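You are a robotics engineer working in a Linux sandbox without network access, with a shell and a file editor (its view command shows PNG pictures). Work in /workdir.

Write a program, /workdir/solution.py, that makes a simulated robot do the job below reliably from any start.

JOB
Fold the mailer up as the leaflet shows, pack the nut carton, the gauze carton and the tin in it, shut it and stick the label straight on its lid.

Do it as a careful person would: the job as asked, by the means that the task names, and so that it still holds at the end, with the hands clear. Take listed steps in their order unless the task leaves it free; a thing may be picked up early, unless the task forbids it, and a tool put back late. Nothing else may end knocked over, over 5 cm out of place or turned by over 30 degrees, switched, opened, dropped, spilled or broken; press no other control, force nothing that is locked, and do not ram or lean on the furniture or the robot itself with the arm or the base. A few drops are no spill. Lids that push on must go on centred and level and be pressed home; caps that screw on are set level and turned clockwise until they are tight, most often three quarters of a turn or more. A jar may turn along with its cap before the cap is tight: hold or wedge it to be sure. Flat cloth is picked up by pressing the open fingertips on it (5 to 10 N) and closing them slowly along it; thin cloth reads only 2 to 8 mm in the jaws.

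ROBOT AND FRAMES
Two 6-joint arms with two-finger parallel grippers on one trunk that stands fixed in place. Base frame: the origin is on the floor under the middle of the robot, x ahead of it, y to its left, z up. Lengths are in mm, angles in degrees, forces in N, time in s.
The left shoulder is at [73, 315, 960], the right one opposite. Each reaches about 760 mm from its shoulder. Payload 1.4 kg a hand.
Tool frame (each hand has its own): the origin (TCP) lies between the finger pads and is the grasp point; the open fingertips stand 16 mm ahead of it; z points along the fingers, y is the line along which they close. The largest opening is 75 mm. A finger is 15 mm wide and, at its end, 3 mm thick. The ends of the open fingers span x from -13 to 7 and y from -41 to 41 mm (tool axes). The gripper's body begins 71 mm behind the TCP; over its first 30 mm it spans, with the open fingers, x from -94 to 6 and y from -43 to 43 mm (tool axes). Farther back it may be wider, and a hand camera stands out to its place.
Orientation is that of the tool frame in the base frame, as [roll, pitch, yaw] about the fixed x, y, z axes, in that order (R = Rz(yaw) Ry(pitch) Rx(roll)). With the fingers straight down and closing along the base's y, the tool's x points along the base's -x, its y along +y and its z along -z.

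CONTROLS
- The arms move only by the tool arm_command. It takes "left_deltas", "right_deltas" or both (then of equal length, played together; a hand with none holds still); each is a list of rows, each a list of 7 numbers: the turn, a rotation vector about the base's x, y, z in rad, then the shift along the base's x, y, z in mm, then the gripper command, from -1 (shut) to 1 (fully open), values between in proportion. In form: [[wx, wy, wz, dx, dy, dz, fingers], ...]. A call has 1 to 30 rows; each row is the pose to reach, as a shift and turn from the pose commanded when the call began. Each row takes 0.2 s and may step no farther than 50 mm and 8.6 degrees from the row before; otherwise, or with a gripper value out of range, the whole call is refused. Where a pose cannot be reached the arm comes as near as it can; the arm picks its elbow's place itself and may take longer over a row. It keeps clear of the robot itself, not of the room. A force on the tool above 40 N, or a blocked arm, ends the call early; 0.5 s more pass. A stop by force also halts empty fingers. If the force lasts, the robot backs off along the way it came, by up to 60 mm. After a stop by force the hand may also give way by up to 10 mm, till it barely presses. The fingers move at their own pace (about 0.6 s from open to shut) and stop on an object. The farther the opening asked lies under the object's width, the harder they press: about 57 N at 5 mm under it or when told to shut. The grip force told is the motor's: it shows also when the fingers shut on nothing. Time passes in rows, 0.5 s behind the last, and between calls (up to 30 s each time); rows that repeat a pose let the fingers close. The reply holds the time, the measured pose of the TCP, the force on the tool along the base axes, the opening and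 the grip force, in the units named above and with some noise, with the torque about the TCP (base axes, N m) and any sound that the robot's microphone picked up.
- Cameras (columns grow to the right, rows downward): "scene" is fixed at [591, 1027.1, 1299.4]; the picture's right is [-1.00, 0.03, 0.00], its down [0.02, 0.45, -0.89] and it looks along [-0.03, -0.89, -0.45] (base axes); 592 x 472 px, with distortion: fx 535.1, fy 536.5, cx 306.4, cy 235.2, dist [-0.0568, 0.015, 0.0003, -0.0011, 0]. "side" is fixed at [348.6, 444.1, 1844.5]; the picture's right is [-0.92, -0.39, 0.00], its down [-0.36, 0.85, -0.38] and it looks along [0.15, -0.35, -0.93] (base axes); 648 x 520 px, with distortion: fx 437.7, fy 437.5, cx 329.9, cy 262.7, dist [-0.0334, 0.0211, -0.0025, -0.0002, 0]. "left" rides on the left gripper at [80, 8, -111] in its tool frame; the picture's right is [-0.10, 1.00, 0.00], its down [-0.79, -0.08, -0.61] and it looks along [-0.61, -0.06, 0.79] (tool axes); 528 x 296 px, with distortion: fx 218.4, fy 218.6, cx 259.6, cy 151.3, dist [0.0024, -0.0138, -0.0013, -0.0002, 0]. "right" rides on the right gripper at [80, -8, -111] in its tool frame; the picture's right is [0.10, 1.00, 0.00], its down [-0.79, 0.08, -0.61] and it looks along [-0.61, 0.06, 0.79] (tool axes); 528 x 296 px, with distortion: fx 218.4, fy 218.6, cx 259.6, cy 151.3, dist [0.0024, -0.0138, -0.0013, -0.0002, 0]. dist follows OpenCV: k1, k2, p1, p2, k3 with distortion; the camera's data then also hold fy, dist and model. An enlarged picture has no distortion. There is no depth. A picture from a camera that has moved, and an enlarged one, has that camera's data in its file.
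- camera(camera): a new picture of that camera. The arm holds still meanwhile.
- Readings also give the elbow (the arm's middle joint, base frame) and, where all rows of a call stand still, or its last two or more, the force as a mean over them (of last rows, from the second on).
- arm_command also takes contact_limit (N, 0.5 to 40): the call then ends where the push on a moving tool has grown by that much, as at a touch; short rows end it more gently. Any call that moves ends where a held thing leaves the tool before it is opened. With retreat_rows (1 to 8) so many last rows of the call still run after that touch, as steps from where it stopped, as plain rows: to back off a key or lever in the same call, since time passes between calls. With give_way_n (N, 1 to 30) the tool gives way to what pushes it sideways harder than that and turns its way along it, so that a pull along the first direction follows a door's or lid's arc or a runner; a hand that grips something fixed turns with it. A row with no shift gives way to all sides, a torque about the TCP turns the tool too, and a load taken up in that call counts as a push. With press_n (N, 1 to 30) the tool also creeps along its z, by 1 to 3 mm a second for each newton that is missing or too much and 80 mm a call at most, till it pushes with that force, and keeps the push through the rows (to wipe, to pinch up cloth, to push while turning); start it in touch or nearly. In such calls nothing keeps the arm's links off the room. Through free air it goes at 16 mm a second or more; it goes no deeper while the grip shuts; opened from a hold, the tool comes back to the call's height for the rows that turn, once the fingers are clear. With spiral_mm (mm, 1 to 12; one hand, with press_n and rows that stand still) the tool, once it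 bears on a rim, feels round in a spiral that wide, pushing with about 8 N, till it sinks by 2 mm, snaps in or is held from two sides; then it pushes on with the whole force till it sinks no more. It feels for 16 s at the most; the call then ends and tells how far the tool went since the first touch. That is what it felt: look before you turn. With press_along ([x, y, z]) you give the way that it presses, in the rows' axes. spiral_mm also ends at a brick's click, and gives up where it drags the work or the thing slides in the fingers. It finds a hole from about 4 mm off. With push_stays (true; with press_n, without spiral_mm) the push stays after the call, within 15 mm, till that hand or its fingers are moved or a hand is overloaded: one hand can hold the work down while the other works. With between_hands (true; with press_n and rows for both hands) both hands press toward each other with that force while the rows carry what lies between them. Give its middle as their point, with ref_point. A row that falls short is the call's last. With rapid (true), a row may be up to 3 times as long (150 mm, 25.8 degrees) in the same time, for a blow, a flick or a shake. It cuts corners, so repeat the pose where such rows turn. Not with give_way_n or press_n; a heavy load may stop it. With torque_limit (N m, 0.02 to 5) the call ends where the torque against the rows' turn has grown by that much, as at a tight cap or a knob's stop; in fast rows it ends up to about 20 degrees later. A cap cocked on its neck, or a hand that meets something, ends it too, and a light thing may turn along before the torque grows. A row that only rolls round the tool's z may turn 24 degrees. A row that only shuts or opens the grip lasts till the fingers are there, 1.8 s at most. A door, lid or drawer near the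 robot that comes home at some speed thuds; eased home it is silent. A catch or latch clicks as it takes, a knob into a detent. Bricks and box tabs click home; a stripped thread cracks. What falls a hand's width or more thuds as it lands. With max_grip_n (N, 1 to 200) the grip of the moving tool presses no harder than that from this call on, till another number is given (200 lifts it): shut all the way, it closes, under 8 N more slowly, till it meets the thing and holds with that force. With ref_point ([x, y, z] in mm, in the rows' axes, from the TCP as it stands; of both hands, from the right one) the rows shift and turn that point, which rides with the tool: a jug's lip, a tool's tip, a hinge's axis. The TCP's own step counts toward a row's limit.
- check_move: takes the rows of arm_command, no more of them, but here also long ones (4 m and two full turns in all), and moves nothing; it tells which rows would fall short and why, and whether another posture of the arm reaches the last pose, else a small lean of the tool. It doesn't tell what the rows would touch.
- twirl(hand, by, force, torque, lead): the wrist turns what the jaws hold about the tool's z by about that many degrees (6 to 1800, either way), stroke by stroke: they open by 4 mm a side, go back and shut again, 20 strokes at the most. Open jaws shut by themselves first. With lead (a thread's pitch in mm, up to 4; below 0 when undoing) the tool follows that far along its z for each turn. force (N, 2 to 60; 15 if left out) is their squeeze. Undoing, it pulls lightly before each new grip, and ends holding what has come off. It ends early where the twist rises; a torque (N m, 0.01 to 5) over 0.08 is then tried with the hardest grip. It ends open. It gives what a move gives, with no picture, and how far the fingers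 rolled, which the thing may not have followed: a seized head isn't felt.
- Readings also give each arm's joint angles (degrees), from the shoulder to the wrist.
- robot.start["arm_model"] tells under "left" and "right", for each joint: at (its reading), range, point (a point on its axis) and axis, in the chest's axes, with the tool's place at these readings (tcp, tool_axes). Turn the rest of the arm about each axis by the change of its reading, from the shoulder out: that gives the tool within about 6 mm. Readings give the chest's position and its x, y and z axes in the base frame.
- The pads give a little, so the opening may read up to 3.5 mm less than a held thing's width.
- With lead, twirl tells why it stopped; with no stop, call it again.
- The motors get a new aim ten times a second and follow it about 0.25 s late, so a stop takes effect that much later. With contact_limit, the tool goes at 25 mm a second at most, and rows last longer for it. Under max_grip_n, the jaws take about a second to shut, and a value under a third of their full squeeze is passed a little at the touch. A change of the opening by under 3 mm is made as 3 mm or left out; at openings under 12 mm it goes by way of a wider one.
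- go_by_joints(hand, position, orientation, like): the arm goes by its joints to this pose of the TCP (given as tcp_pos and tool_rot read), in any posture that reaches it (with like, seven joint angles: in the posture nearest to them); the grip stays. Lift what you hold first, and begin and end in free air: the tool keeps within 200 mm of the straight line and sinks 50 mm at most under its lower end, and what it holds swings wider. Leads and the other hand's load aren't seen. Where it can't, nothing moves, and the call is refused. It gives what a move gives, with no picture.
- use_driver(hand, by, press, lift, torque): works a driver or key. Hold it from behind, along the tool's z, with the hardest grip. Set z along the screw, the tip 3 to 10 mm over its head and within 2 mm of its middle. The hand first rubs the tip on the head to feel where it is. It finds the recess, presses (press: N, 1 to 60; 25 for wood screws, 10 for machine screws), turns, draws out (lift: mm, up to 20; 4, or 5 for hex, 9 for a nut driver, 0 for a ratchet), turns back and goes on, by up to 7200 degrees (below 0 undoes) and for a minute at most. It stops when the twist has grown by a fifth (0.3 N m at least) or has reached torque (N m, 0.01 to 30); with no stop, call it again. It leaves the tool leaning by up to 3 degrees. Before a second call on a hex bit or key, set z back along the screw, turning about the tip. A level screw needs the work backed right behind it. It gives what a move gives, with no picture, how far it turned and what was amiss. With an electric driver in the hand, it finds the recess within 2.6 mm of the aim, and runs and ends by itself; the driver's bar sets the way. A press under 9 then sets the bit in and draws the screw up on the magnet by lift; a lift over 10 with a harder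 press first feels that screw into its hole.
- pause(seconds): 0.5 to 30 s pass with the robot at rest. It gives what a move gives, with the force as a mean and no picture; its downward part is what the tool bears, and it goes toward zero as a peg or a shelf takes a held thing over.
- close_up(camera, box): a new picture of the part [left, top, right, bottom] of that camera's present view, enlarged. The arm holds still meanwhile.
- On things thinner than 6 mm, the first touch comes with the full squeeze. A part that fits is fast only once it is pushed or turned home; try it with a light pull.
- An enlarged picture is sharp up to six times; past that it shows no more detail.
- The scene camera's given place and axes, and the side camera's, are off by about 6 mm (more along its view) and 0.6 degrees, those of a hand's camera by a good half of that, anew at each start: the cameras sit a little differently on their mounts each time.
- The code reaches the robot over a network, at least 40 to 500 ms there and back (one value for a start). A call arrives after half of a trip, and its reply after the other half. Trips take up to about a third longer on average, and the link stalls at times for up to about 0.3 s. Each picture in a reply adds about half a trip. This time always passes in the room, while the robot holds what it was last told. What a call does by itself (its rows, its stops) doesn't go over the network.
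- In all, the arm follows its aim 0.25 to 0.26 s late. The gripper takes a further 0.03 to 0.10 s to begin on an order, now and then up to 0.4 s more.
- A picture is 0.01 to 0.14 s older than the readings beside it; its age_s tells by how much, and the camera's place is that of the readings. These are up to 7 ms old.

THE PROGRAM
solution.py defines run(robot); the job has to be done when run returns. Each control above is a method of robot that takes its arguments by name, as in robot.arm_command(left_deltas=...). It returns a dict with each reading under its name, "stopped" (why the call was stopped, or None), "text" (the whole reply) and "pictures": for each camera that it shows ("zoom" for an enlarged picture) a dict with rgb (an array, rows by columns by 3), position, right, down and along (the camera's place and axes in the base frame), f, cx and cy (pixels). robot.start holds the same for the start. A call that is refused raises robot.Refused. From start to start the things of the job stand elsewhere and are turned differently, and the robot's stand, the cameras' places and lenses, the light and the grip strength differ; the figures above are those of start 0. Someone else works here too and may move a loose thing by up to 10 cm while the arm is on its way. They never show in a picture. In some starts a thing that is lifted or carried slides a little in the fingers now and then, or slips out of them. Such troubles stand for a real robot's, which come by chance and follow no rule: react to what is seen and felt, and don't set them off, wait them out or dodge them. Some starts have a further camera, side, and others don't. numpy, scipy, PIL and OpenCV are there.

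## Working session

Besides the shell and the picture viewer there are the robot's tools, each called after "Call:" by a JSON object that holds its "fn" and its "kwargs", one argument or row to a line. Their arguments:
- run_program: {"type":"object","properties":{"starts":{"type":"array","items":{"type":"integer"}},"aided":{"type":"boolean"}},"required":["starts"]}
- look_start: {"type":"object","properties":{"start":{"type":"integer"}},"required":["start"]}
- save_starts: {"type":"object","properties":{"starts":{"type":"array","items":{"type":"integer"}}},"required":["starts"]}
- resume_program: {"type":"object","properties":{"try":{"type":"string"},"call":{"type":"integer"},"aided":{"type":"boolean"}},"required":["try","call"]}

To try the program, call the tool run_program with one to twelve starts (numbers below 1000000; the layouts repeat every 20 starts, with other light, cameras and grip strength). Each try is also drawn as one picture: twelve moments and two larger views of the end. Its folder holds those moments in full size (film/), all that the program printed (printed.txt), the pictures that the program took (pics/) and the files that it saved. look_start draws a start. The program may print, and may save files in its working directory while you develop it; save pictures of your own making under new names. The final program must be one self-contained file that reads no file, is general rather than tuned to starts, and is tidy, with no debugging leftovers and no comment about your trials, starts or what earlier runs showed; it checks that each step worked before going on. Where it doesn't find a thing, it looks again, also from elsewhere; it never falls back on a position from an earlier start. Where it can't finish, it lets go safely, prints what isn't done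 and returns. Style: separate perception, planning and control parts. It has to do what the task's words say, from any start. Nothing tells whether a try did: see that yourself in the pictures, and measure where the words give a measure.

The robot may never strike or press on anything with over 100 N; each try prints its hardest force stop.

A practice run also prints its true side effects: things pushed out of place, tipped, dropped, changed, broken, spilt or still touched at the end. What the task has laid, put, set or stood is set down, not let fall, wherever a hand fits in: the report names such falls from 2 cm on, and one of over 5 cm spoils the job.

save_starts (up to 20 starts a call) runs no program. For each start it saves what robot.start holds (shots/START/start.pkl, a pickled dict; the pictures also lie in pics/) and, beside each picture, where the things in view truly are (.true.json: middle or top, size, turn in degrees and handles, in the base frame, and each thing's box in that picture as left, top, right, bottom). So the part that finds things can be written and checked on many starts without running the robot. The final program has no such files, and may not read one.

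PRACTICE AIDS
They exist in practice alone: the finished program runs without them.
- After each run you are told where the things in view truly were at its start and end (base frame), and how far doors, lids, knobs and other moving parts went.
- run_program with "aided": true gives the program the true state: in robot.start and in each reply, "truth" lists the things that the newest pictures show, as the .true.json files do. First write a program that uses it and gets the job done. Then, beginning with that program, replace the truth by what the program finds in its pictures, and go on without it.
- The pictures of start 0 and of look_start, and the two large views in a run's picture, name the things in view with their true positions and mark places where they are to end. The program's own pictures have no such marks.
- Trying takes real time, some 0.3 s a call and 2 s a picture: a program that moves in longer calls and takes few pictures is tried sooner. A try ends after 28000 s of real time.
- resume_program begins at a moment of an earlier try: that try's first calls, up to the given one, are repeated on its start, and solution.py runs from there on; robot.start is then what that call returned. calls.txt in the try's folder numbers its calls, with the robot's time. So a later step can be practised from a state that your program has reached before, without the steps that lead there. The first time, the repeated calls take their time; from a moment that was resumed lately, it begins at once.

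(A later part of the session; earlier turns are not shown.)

```bash
cd /workdir && wc src/*.py && cat mk.sh fk.sh && ls /tmp/*.py /tmp/sv*.pkl
```

```text
   209   1223  10774 src/ctl.py
   168    569  11198 src/dev.py
   127    557   3680 src/geo.py
   494   2277  23205 src/job.py
   164   1146   8324 src/model.py
   670   5121  35952 src/plan.py
   100    684   5284 src/see.py
   381   2490  19186 src/world.py
  2313  14067 117603 total
#!/bin/bash
# usage: mk.sh [run_dir checkpoint] < experiment   -> solution.py ; prints the call number to resume from
cd /workdir
cat src/geo.py src/model.py src/world.py $(ls src/see.py src/plan.py 2>/dev/null) src/ctl.py $(ls src/job.py 2>/dev/null) src/dev.py > lib.py
cp lib.py solution.py
if [ -n "$1" ]; then python3 - "$1" "$2" <<'PY'
import sys,glob,zlib,base64
d=glob.glob(f'runs/{sys.argv[1]}*')[0]
f=sorted(glob.glob(f'{d}/ck_{sys.argv[2]}_*.pkl'))[0];t=float(f.split('_')[-1][:-4])
L=[l.split() for l in open(d+'/calls.txt') if 'pause' in l]
print('resume',d.split('/')[1],'call',min(L,key=lambda l:abs(float(l[1])-t))[:2],t)
open('solution.py','a').write(f"\nCK='{base64.b64encode(zlib.compress(open(f,'rb').read())).decode()}'\n")
PY
fi
cat >> solution.py
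#!/bin/bash
cd /workdir; OMP_NUM_THREADS=1 python3 fake.py $1 2>&1 | grep -v '^ *[~^]' | awk '/^  File/{f=$0;getline;l=$0;next} {if(l!=""){print f;print l;l=""} print}'
/tmp/a.py
/tmp/blank.py
/tmp/cal.py
/tmp/e.py
/tmp/e2.py
/tmp/e_start.py
/tmp/f.py
/tmp/flat.py
/tmp/full.py
/tmp/g.py
/tmp/k.py
/tmp/lab.py
/tmp/leaf.py
/tmp/o.py
/tmp/plan_braced.py
/tmp/s.py
/tmp/sub.py
/tmp/sv20.pkl
/tmp/sv21.pkl
/tmp/sv22.pkl
/tmp/sv23.pkl
/tmp/sv26.pkl
/tmp/sv28.pkl
/tmp/sv31.pkl
/tmp/sv39.pkl
/tmp/t.py
/tmp/tips.py
/tmp/top.py
```

```bash
cd /workdir && cat src/job.py
```

```text
ITEM_GRIP = 8.0
PARKED = (0, 8, 100, 45, 90, 0)
SURVEY = [(-22, 0, 85, 85, 90, 0), (8, -20, 110, 85, 90, 0), (28, 0, 85, 80, 90, 0), (52, 0, 85, 80, 90, 0)]
HOVERS = [(-60, 0, 130, .1, 0, 0, 75), (-30, 0, 60, .2, 0, 0, 0), (-60, 60, 110, .4, -.4, -60, 75),
          (-60, -60, 110, .4, .4, 60, 75), (30, 0, 90, .7, 0, 0, 0), (-100, 0, 50, 0, -.3, 70, 75), (0, 30, 60, .4, .3, -70, 75)]
FRONT_EDGE = ('tilt', 'back'), 'front', (-40, -123.9), (.08, 1)
HOLDS = {'edge': [(0, 5, 85), (.3, 25, 85), (.6, 45, 85)], 'front': [(0, 40, 24), (.3, 60, 24), (.6, 78, 24)],
         'back': [(0, 150, 0), (.3, 195, 0)]}
FLAP_STATES = ((0, 0), (0, 20), (-3, 40), (-5, 60), (-7, 75), (-9, 91), (5, 77), (20, 62), (36, 47), (20, 47))


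class Hands:
    """The single strokes of the two hands, and the looks between them."""

    def __init__(self, rig):
        self.rig, self.world = rig, rig.world
        self.planner, self.holding = Planner(self.world), set()

    def other_arm(self, hand):
        other = OTHER[hand]
        return self.planner.arm_cloud(other, self.rig.tool(other), self.rig.gap[other], self.rig.push[other])

    def travel(self, hand, goal):
        rig = self.rig
        rig.regain(hand)
        for _ in range(2):
            way = self.planner.route(hand, rig.goal[hand], goal.pose, max(goal.gap, rig.opening(hand)), self.other_arm(hand))
            if not rig.move({hand: [Goal(link_frames(hand, q)[6], goal.gap) for q in way]}, speed=45, turn=8):
                raise Failed(f'the {hand} hand was stopped on its way')
            if not rig.regain(hand):
                return

    def park(self, hand):
        """Take a hand that holds nothing out of the other one's way."""
        pose = link_frames(hand, PARKED)[6]
        if hand not in self.holding and apart(self.rig.goal[hand], pose)[0] > 20:
            self.travel(hand, Goal(pose, 0))

    def views(self, swing=0):
        """Pictures of the mailer from the fixed cameras and from the hands that are free."""
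        rig, frames = self.rig, self.world.panels()
        points = np.vstack([apply(frames[name], PANEL_POINTS[name][::5]) for name in PANELS])
        middle = (points.min(0) + points.max(0)) / 2
        around = (points[:, None] + block(-35, 35, -35, 35, 0, 35)).reshape(-1, 3)
        free = [hand for hand in HANDS if hand not in self.holding]
        for hand in sorted(free, key=lambda h: rig.goal[h][2, 3]):
            stroke = viewing(hand, middle, (swing - 55) * SIDE[hand], 46, 470)
            self.travel(hand, self.planner.choose(hand, *stroke, self.other_arm(hand))[1][0])
        return [rig.picture(camera, around) for camera in self.world.palettes if camera in free or camera not in HANDS]

    def look(self):
        self.see(self.views())

    def approach(self, hand, goal):
        self.travel(hand, goal)

    def see(self, views):
        return self.world.observe(views)

    def drag(self, places, table_edge):
        rig = self.rig
        paths = {hand: self.planner.choose(hand, *dragging(hand, places, table_edge))[1] for hand in HANDS}
        self.park('right')
        for hand in HANDS:
            self.approach(hand, paths[hand][0])
        rig.move({hand: path[1:4] for hand, path in paths.items()}, speed=5)
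        rig.move({hand: path[4:-1] for hand, path in paths.items()}, speed=10)
        rig.move({hand: [Goal(rig.tool(hand)), path[-1]] for hand, path in paths.items()}, speed=10)
        self.world.may_have_slid(10, 5, places[-1])

    def pair(self, hand, options, path, spots, force):
        """Plan a stroke, and a hold for the other hand that keeps clear of it."""
        other, planner = OTHER[hand], self.planner
        away = self.world.ground[:3, 0] * SIDE[other] - UP
        spot = apply(self.world.ground, (*spots[0][1:], CARD))
        kept_free, plans = planner.arm_cloud(other, placed(aim(away, -UP), spot), 0), []
        for extent in (40, 90, 1000):
            try:
                cost, work = planner.choose(hand, options, path, kept_free[np.linalg.norm(kept_free - spot, axis=1) < extent])
                held = [g for g in work if not g.alone]
                more, hold = planner.choose(other, *holding(self.world, other, spots, force, [g.folds for g in held[::2]]),
                                            planner.swept(hand, held))
            except Failed:
                continue
            plans.append((cost + more, work, hold[:4]))
            if more < 1.5:
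                break
        if not plans:
            raise Failed('no room for both hands')
        return min(plans, key=lambda plan: plan[0])[1:]

    def hold(self, hand, hold):
        self.park(OTHER[hand])
        self.approach(hand, hold[0])
        self.rig.move({hand: hold[1:2]}, speed=8)
        self.rig.settle(hand)
        self.rig.move({hand: hold[2:]}, speed=5)
        self.holding.add(hand)

    def let_go(self, hand, hold):
        self.rig.move({hand: [hold[-1].pose] + hold[-2::-1]}, speed=10)
        self.holding.discard(hand)

    def pry(self, hand, force, angle):
        """Lift the blank's front edge while the other hand holds the back wall, so that the back crease yields."""
        rig, other = self.rig, OTHER[hand]
        work, hold = self.pair(hand, *prying(self.world, *FRONT_EDGE, force, angle), HOLDS['edge'], 20)
        self.hold(other, hold)
        self.travel(hand, work[0])
        for _ in range(4):
            rig.move({hand: work[1:2]}, speed=10)
            rig.move({hand: work[2:4]}, speed=2)
            rig.move({hand: work[4:]}, speed=3)
            rig.wait(8)
            self.trace('pry', hand)
            if not rig.met_nothing(hand):
                rig.move({hand: [work[5], Goal(frame(p=-2.5 * work[5].push) @ work[5].pose), work[0]]}, speed=8)
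                break
            rig.move({hand: [Goal(frame(p=30 * UP) @ rig.goal[hand]), work[0]]}, speed=12)
        self.let_go(other, hold)
        self.world.expect('back', 8, 6)
        self.world.expect('tilt', 4, 6)

    def take(self, hand, angle=62):
        """Grip the front wall by its raised edge, which bends the back crease; set the base down and bend the front one."""
        rig, other = self.rig, OTHER[hand]
        states = [dict(tilt=a, back=max(a, 30), front=angle - a) for a in np.linspace(angle, 0, 4)[1:]]
        states += [dict(tilt=0, back=30, front=a) for a in (85, 108, 85, 64)]
        work, hold = self.pair(hand, *taking(self.world, *FRONT_EDGE, 5, angle, states), HOLDS['edge'], 20)
        self.hold(other, hold)
        self.travel(hand, work[0])
        rig.move({hand: work[1:2]}, speed=10)
        rig.move({hand: work[2:10] + [Goal(work[10].pose, CARD), work[10]]}, speed=4, dwell=3, max_grip_n=40)
        rig.wait(6)
        self.trace(f'grip {rig.opening(hand)}', hand)
        for crease in FRONT_EDGE[0]:
            self.world.expect(crease, angle)
        self.let_go(other, hold)
        self.park(other)
        rig.move({hand: [Goal(g.pose, 0, -3 * UP) for g in work[11:-2]]}, speed=5)
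        rig.wait(10)
        self.trace('front', hand)
        rig.move({hand: work[-2:] + [Goal(work[-1].pose, 36)]}, speed=5, dwell=3)
        rig.move({hand: [work[-1].pose @ frame(p=-45 * UP)]}, speed=10)
        for name, value in states[-1].items():
            self.world.expect(name, value)

    def crease(self, hand, work, name):
        """Play a stroke that overfolds a crease, with a rest at its peak."""
        rig = self.rig
        top = max(range(len(work)), key=lambda i: work[i].folds.get(name, -90))
        self.approach(hand, work[0])
        for i in range(1, top + 1, 4):
            rig.move({hand: work[i:min(i + 4, top + 1)]}, speed=6)
            self.trace(name, hand)
        rig.wait(10)
        self.trace('peak', hand)
        rig.move({hand: work[top + 1:]}, speed=8)
        self.world.expect(name, 0.59 * work[top].folds[name], 10)

    def sweep(self, hand, wall, angle, squeeze):
        work, hold = self.pair(hand, *sweeping(self.world, wall, angle, squeeze), HOLDS[wall], 20)
        self.hold(OTHER[hand], hold)
        self.world.expect('tilt', 0)
        self.crease(hand, work, wall)
        self.let_go(OTHER[hand], hold)
        for tag in ACROSS:
            self.world.expect(wall + '_ear' + tag, -5)

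    def plan(self, hand, stroke):
        self.park(OTHER[hand])
        return self.planner.choose(hand, *stroke, self.other_arm(hand))[1]

    def grasp(self, hand, wall, states):
        rig, work = self.rig, self.plan(hand, grasping(self.world, hand, wall, states))
        self.approach(hand, work[0])
        rig.move({hand: work[1:2]}, speed=8)
        rig.settle(hand)
        rig.move({hand: [Goal(work[1].pose, 0)]}, dwell=6, max_grip_n=40)
        self.trace(f'grip {rig.opening(hand)}', hand)
        rig.move({hand: [Goal(work[1].pose, 0, -8 * UP), Goal(work[2].pose, 0, -8 * UP)]}, speed=4, turn=3)
        for name, angle in states[0].items():
            self.world.expect(name, angle, 3)
        self.world.may_have_slid(3, 2)
        self.holding.add(hand)

    def release(self, hand, back=70, gap=36):
        rig = self.rig
        rig.move({hand: [rig.tool(hand)]})
        if rig.grip(hand, gap) < gap - 5 and rig.grip(hand, gap) < gap - 5:
            raise Failed(f'the {hand} hand does not open')
        rig.move({hand: [rig.goal[hand] @ frame(p=-back * UP)]}, speed=10)
        self.holding.discard(hand)

    def shift(self, hand, place):
        """Carry the gripped mailer to this place."""
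        rig, start = self.rig, self.world.ground
        poses = [blend(start, place, s) @ inverse(start) @ rig.goal[hand] for s in np.linspace(0, 1, 5)]
        rig.move({hand: [frame(p=6 * UP) @ P for P in poses] + [poses[-1], Goal(poses[-1], 0, -8 * UP)]}, speed=10)
        self.world.may_have_slid(4, 2, place)

    def turn(self, hand, name, angle):
        self.crease(hand, self.plan(hand, turning(self.world, name, angle)), name)

    def roll(self, hand, tag):
        rig, other, work = self.rig, OTHER[hand], self.plan(hand, rolling(self.world, tag))
        rolls = [{'roll': g.folds['roll']} for g in work[:7]]
        held = carrying(self.world, rig.goal[other], 'base', [{}] + rolls)[1:]
        rig.move({other: [rig.goal[other], held[0]]}, speed=5, turn=3)
        self.trace('lifted', other)
        self.travel(hand, work[0])
        rig.move({hand: work[1:3]}, speed=5)
        self.trace('under', hand)
        for i in range(3, 7):
            rig.move({hand: [work[i]], other: [Goal(held[i], 0, -min(14, 5 * i - 10) * UP)]}, speed=4, turn=2)
            self.trace('lower', hand)
        for i in range(7, len(work) - 1, 4):
            rig.move({hand: work[i:min(i + 4, len(work) - 1)]}, speed=5)
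            self.trace('roll', hand)
        rig.sounds.clear()
        deep = work[-2].pose
        raised = frame(p=8 * UP) @ deep
        rig.move({hand: [Goal(deep, 28), Goal(raised, 9.0, 3 * UP)]}, speed=1, dwell=4, max_grip_n=200)
        self.trace(f'pinch {rig.opening(hand)}', hand)
        any(rig.move({hand: [Goal(raised, 9.0, -8 * UP)]}, dwell=4) for _ in range(3))
        self.trace(f'press {rig.opening(hand)}', hand)
        self.release(hand, 100)
        for name in work[-1].folds:
            self.world.expect(name, 90, 8)
        for force in 9, 13:
            if rig.sounds.count('click') < 2:
                self.press(hand, (82 * ACROSS[tag], 0, 74), 0, force)
        return rig.sounds.count('click')

    def press(self, hand, spot, gap, force):
        work = self.plan(hand, pressing(self.world, hand, *spot, gap, force, 0))
        self.hold(hand, work)
        self.trace('pressing', hand)
        self.let_go(hand, work)

    def pack(self, hand, name, pose):
        rig = self.rig
        work = self.plan(hand, packing(self.world, name, pose))
        self.travel(hand, work[0])
        rig.move({hand: work[1:2]}, speed=12)
        rig.settle(hand)
        rig.move({hand: work[2:3]}, speed=5)
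        self.trace(f'grip {rig.grip(hand, 0, ITEM_GRIP)}', hand)
        self.planner.laden.add(hand)
        rig.move({hand: [work[3].pose]}, speed=12)
        self.travel(hand, Goal(work[4].pose, 0))
        rig.move({hand: [work[5].pose]}, speed=8)
        rig.settle(hand)
        rig.move({hand: [work[6].pose, work[7].pose]}, speed=4)
        self.trace(f'set {rig.opening(hand)}', hand)
        rig.grip(hand, work[7].gap)
        self.planner.laden.remove(hand)
        rig.move({hand: [frame(p=24 * UP) @ work[7].pose, work[4].pose]}, speed=8)

    def crease_flap(self, hand):
        """Fold the tuck flap in the grip while the lid stands, and start the lid's crease with it."""
        rig = self.rig
        work = self.plan(hand, grasping(self.world, hand, 'tuck', [dict(lid=a, tuck=t) for a, t in FLAP_STATES]))
        self.travel(hand, work[0])
        rig.move({hand: work[1:2]}, speed=8)
        rig.settle(hand)
        rig.grip(hand, 0, 40)
        rig.move({hand: work[2:8]}, speed=5, turn=4)
        rig.wait(10)
        rig.move({hand: work[8:]}, speed=5, turn=4)
        self.release(hand)
        self.world.expect('tuck', 51, 6)
        self.world.expect('lid', 13, 6)

    def tuck_in(self, hand):
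        rig, world, other = self.rig, self.world, OTHER[hand]
        work = self.plan(hand, tucking(world, hand))
        self.travel(hand, work[0])
        rig.move({hand: work[1:]}, speed=5)
        rig.wait(10)
        self.trace('dipped', hand)
        world.expect('lid', 44)
        world.expect('tuck', 120)
        self.holding = {hand}
        rig.move({other: [rig.tool(other), frame(p=(0, 15 * SIDE[other], 25)) @ rig.tool(other)]}, speed=8)
        press = self.plan(other, closing(world, other, (55 * SIDE[hand], 190), (44, 55, 65, 76, 86), 2.5))
        self.travel(other, press[0])
        rig.move({other: press[1:-3]}, speed=4)
        self.trace('pressed', other)
        rig.move({hand: [rig.goal[hand] @ frame(p=-back * UP) for back in (20, 60)]}, speed=3)
        rig.move({other: press[-3:-2]}, speed=4)
        self.trace('down', other)
        rig.move({other: press[-2:]}, speed=8)
        self.holding.clear()
        world.expect('lid', 78)
        world.expect('tuck', 99)

    def press_lid(self, hand, force):
        work = self.plan(hand, closing(self.world, hand, (0, 212), (min(self.world.folds['lid'], 82), 86, 90), force))
        self.approach(hand, work[0])
        self.rig.move({hand: work[1:-2]}, speed=4)
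        self.rig.wait(10)
        self.rig.move({hand: work[-2:]}, speed=6)
        self.world.expect('lid', 90)
        self.world.expect('tuck', 89)

    def peel(self, hand, label):
        """Take the label off the feeder. Returns how the fingers were turned against it."""
        rig, work = self.rig, self.plan(hand, peeling(label))
        self.travel(hand, work[0])
        rig.settle(hand)
        rig.move({hand: work[1:2]}, speed=4)
        rig.settle(hand)
        rig.grip(hand, 0, 40)
        rig.move({hand: work[2:]}, speed=4)
        self.planner.laden.add(hand)
        return label[:3, :3].T @ work[1].pose[:3, :3]

    def lay(self, hand, held):
        """Lay the label on the lid; the other hand holds it down while the fingers draw out."""
        rig, other, work = self.rig, OTHER[hand], self.plan(hand, laying(self.world, held))
        self.approach(hand, work[0])
        rig.move({hand: work[1:]}, speed=4)
        self.holding.add(hand)
        self.planner.laden.remove(hand)
        hold = self.plan(other, pressing(self.world, other, *(LABEL_SPOT + (0, 13, -1)), 0, 6, 25))
        self.hold(other, hold)
        rig.grip(hand, 8)
        rig.move({hand: [rig.goal[hand] @ frame(p=-45 * UP)]}, speed=2)
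        self.holding.remove(hand)
        self.let_go(other, hold)


class Job(Hands):
    """The steps of the job, each checked and, if need be, repeated."""

    def __init__(self, rig):
        super().__init__(rig)
        self.found, self.table_edge, self.home = {}, None, None

    def until(self, done, what, *attempts):
        """Make attempts, with a look after each, until the step is done."""
        for attempt in attempts:
            if done():
                return
            attempt()
            self.world.may_have_slid(3, 2)
            self.look()
        if not done():
            raise Failed(what)

    def past(self, name, angle):
        return lambda: self.world.folds[name] >= angle

    def survey(self):
        rig, world, views = self.rig, self.world, []
        for pair in zip(SURVEY, SURVEY[::-1]):
            rig.move({hand: [Goal(link_frames(hand, s)[6], 0) for s in np.linspace(joints_for(hand, rig.goal[hand]), q, 5)]
                      for hand, q in zip(HANDS, pair)}, speed=45, turn=8, dwell=3)
            views += [rig.picture(hand) for hand in HANDS]
        views += [rig.picture(camera) for camera in rig.cameras if camera not in HANDS]
        if not survey_blank(world, views):
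            raise Failed('the flat mailer is not to be seen')
        self.map_table(views)
        middle = np.clip(world.ground[:3, 3], (390, -60, 0), (440, 60, TABLE))
        tips = []
        for hand in HANDS:
            rig.goal[hand] = rig.tool(hand)
        for hand, hover in product(HANDS, HOVERS):
            with suppress(Failed):
                self.travel(hand, self.plan(hand, hovering(hand, middle, *hover))[0])
                if hover[2] == 60:
                    gap = hover[-1] / 2 + 15
                    tips.append(rig.picture(hand, apply(rig.tool(hand), [(6, -gap, -5), (6, gap, 45)])))
                    world.observe_fingertips(tips[-1])
                views.append(rig.picture(hand))
                world.observe(views[-1:])
        world.observe(views, 4, afresh=True)
        for view in tips:
            world.observe_fingertips(view)
        self.map_table(views[:2 * len(SURVEY)])
        return views, tips

    def map_table(self, views):
        views = [self.world.adopt(view) for view in views if view.camera in HANDS]
        colours = mosaic(views, TABLE)
        self.table_edge, leaflet = find_table_edge(colours, self.world.ground), find_leaflet(colours)
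        if leaflet is not None:
            self.planner.avoid('leaflet', leaflet)
        self.find_things(views)
        gauze, tin, nut = (self.found[name][:3, 3] for name in ITEMS)
        across = np.degrees(np.arctan2(*(tin - nut)[1::-1])) + 90
        self.planner.avoid('board', apply(flat_frame(*gauze[:2], across), LADEN_BOARD))
        self.planner.avoid('feeder', apply(self.found['label'], FEEDER))

    def centre_blank(self):
        self.home = self.planner.home()

        def step():
            way = self.planner.way_home(self.home, self.table_edge)
            parts = int(np.ceil((len(way) - 1) / 7))
            self.drag(way[:1 + int(np.ceil((len(way) - 1) / parts))], self.table_edge)

        def near(mm, degrees):
            return lambda: all(np.less(apart(self.world.ground, flat_frame(*self.home)), (mm, degrees)))
        self.until(near(20, 7), 'the flat mailer does not come into reach', *[step] * 8)
        with suppress(Failed):
            self.until(near(7, 2.5), '', step, step)

    def raise_long_walls(self):
        self.until(self.past('back', 3.5), 'the front edge does not lift',
                   *(partial(self.pry, 'left', force, 33) for force in (8, 9, 10)))
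        self.until(self.past('front', 25), 'the front wall is not caught', *[partial(self.take, 'left')] * 3)
        self.until(self.past('front', 82), 'the front wall does not stay up',
                   *(partial(self.sweep, 'left', 'front', *how) for how in ((150, 4), (156, 6), (162, 8))))
        self.until(self.past('back', 68), 'the back wall does not stay up',
                   *(partial(self.sweep, 'left', 'back', angle, 0) for angle in (148, 150)))

    def fold_in(self, hand, name, angle):
        self.until(self.past(name, 72), f'the {name} does not stay folded',
                   *(partial(self.turn, hand, name, angle + more) for more in (0, 5, 10)))

    def grasp_wall(self, hand, wall, *later):
        upright = {'tilt': 0, wall: 88}
        self.grasp(hand, wall, [{**upright, **state} for state in ({}, *later)])
        self.look()

    def lock_side(self, hand, tag):
        world, names = self.world, [name + tag for name in ('outer', 'top', 'inner')]
        self.until(lambda: sum(world.folds[name] for name in names) > 258, 'the side wall does not lock',
                   *[partial(self.roll, hand, tag)] * 3)
        for name, angle in zip(names + ['front_ear' + tag, 'back_ear' + tag], (89.7, 83, 96.5, 89.5, 89.5)):
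            world.expect(name, angle, 0.5)

    def build_left_side(self):
        self.grasp_wall('right', 'front')
        self.fold_in('left', 'front_earL', 154)
        self.release('right')
        self.world.expect('front', None, 4)
        self.look()
        self.grasp_wall('right', 'back', dict(roll=12))
        self.fold_in('left', 'back_earL', 156)
        self.lock_side('left', 'L')
        self.release('right')
        self.look()

    def build_right_side(self):
        y = np.clip(self.planner.solids['feeder'][:, 1].max() + 335, self.home[1], self.home[1] + 120)
        place = HOME[0], y, -92
        self.grasp_wall('left', 'front', dict(place=place, roll=-16))
        self.shift('left', flat_frame(*place))
        self.look()
        self.fold_in('right', 'back_earR', 150)
        self.fold_in('right', 'front_earR', 148)
        self.lock_side('right', 'R')
        self.shift('left', flat_frame(392, np.clip(self.home[1], 15, 70), -88))
        self.release('left')
        self.look()

    def pack_items(self):
        for name in ITEMS:
            self.pack('left', name, self.locate('left', name))
            self.world.may_have_slid(4, 2)
            self.look()

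    def fold_wings(self):
        for hand, name in ('right', 'wingR'), ('left', 'wingL'):
            self.grasp_wall(OTHER[hand], 'front')
            self.fold_in(hand, name, 150)
            self.release(OTHER[hand])
            self.look()

    def shut_lid(self):
        world = self.world
        self.hold('right', self.plan('right', pressing(world, 'right', 81, 20, 74, 0, 11, 35, [dict(lid=a) for a in (0, 45, 88)]))[:3])
        self.until(self.past('tuck', 38), 'the tuck flap does not stay folded', *[partial(self.crease_flap, 'left')] * 2)

        def bend():
            angles = [world.folds['lid'], 28, 40, 55, 70, 80, 64, 50]
            self.crease('left', self.plan('left', closing(world, 'left', (15, 216), angles, 1.5)), 'lid')
        self.until(self.past('lid', 35), 'the lid does not stay bent', bend, bend)
        self.until(lambda: world.folds['lid'] > 62, 'the tuck flap does not go in', partial(self.tuck_in, 'left'))
        self.until(self.past('lid', 89), 'the lid does not stay shut', *(partial(self.press_lid, 'right', force) for force in (6, 9)))

    def stick_label(self):
        self.lay('right', self.peel('right', self.locate('right', 'label')))
        for y in -24, 32, 4:
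            self.press('left', LABEL_SPOT + (0, y, -1), 36, 8)
        self.look()

    STEPS = (survey, centre_blank, raise_long_walls, build_left_side, build_right_side, pack_items, fold_wings, shut_lid,
             stick_label)
```

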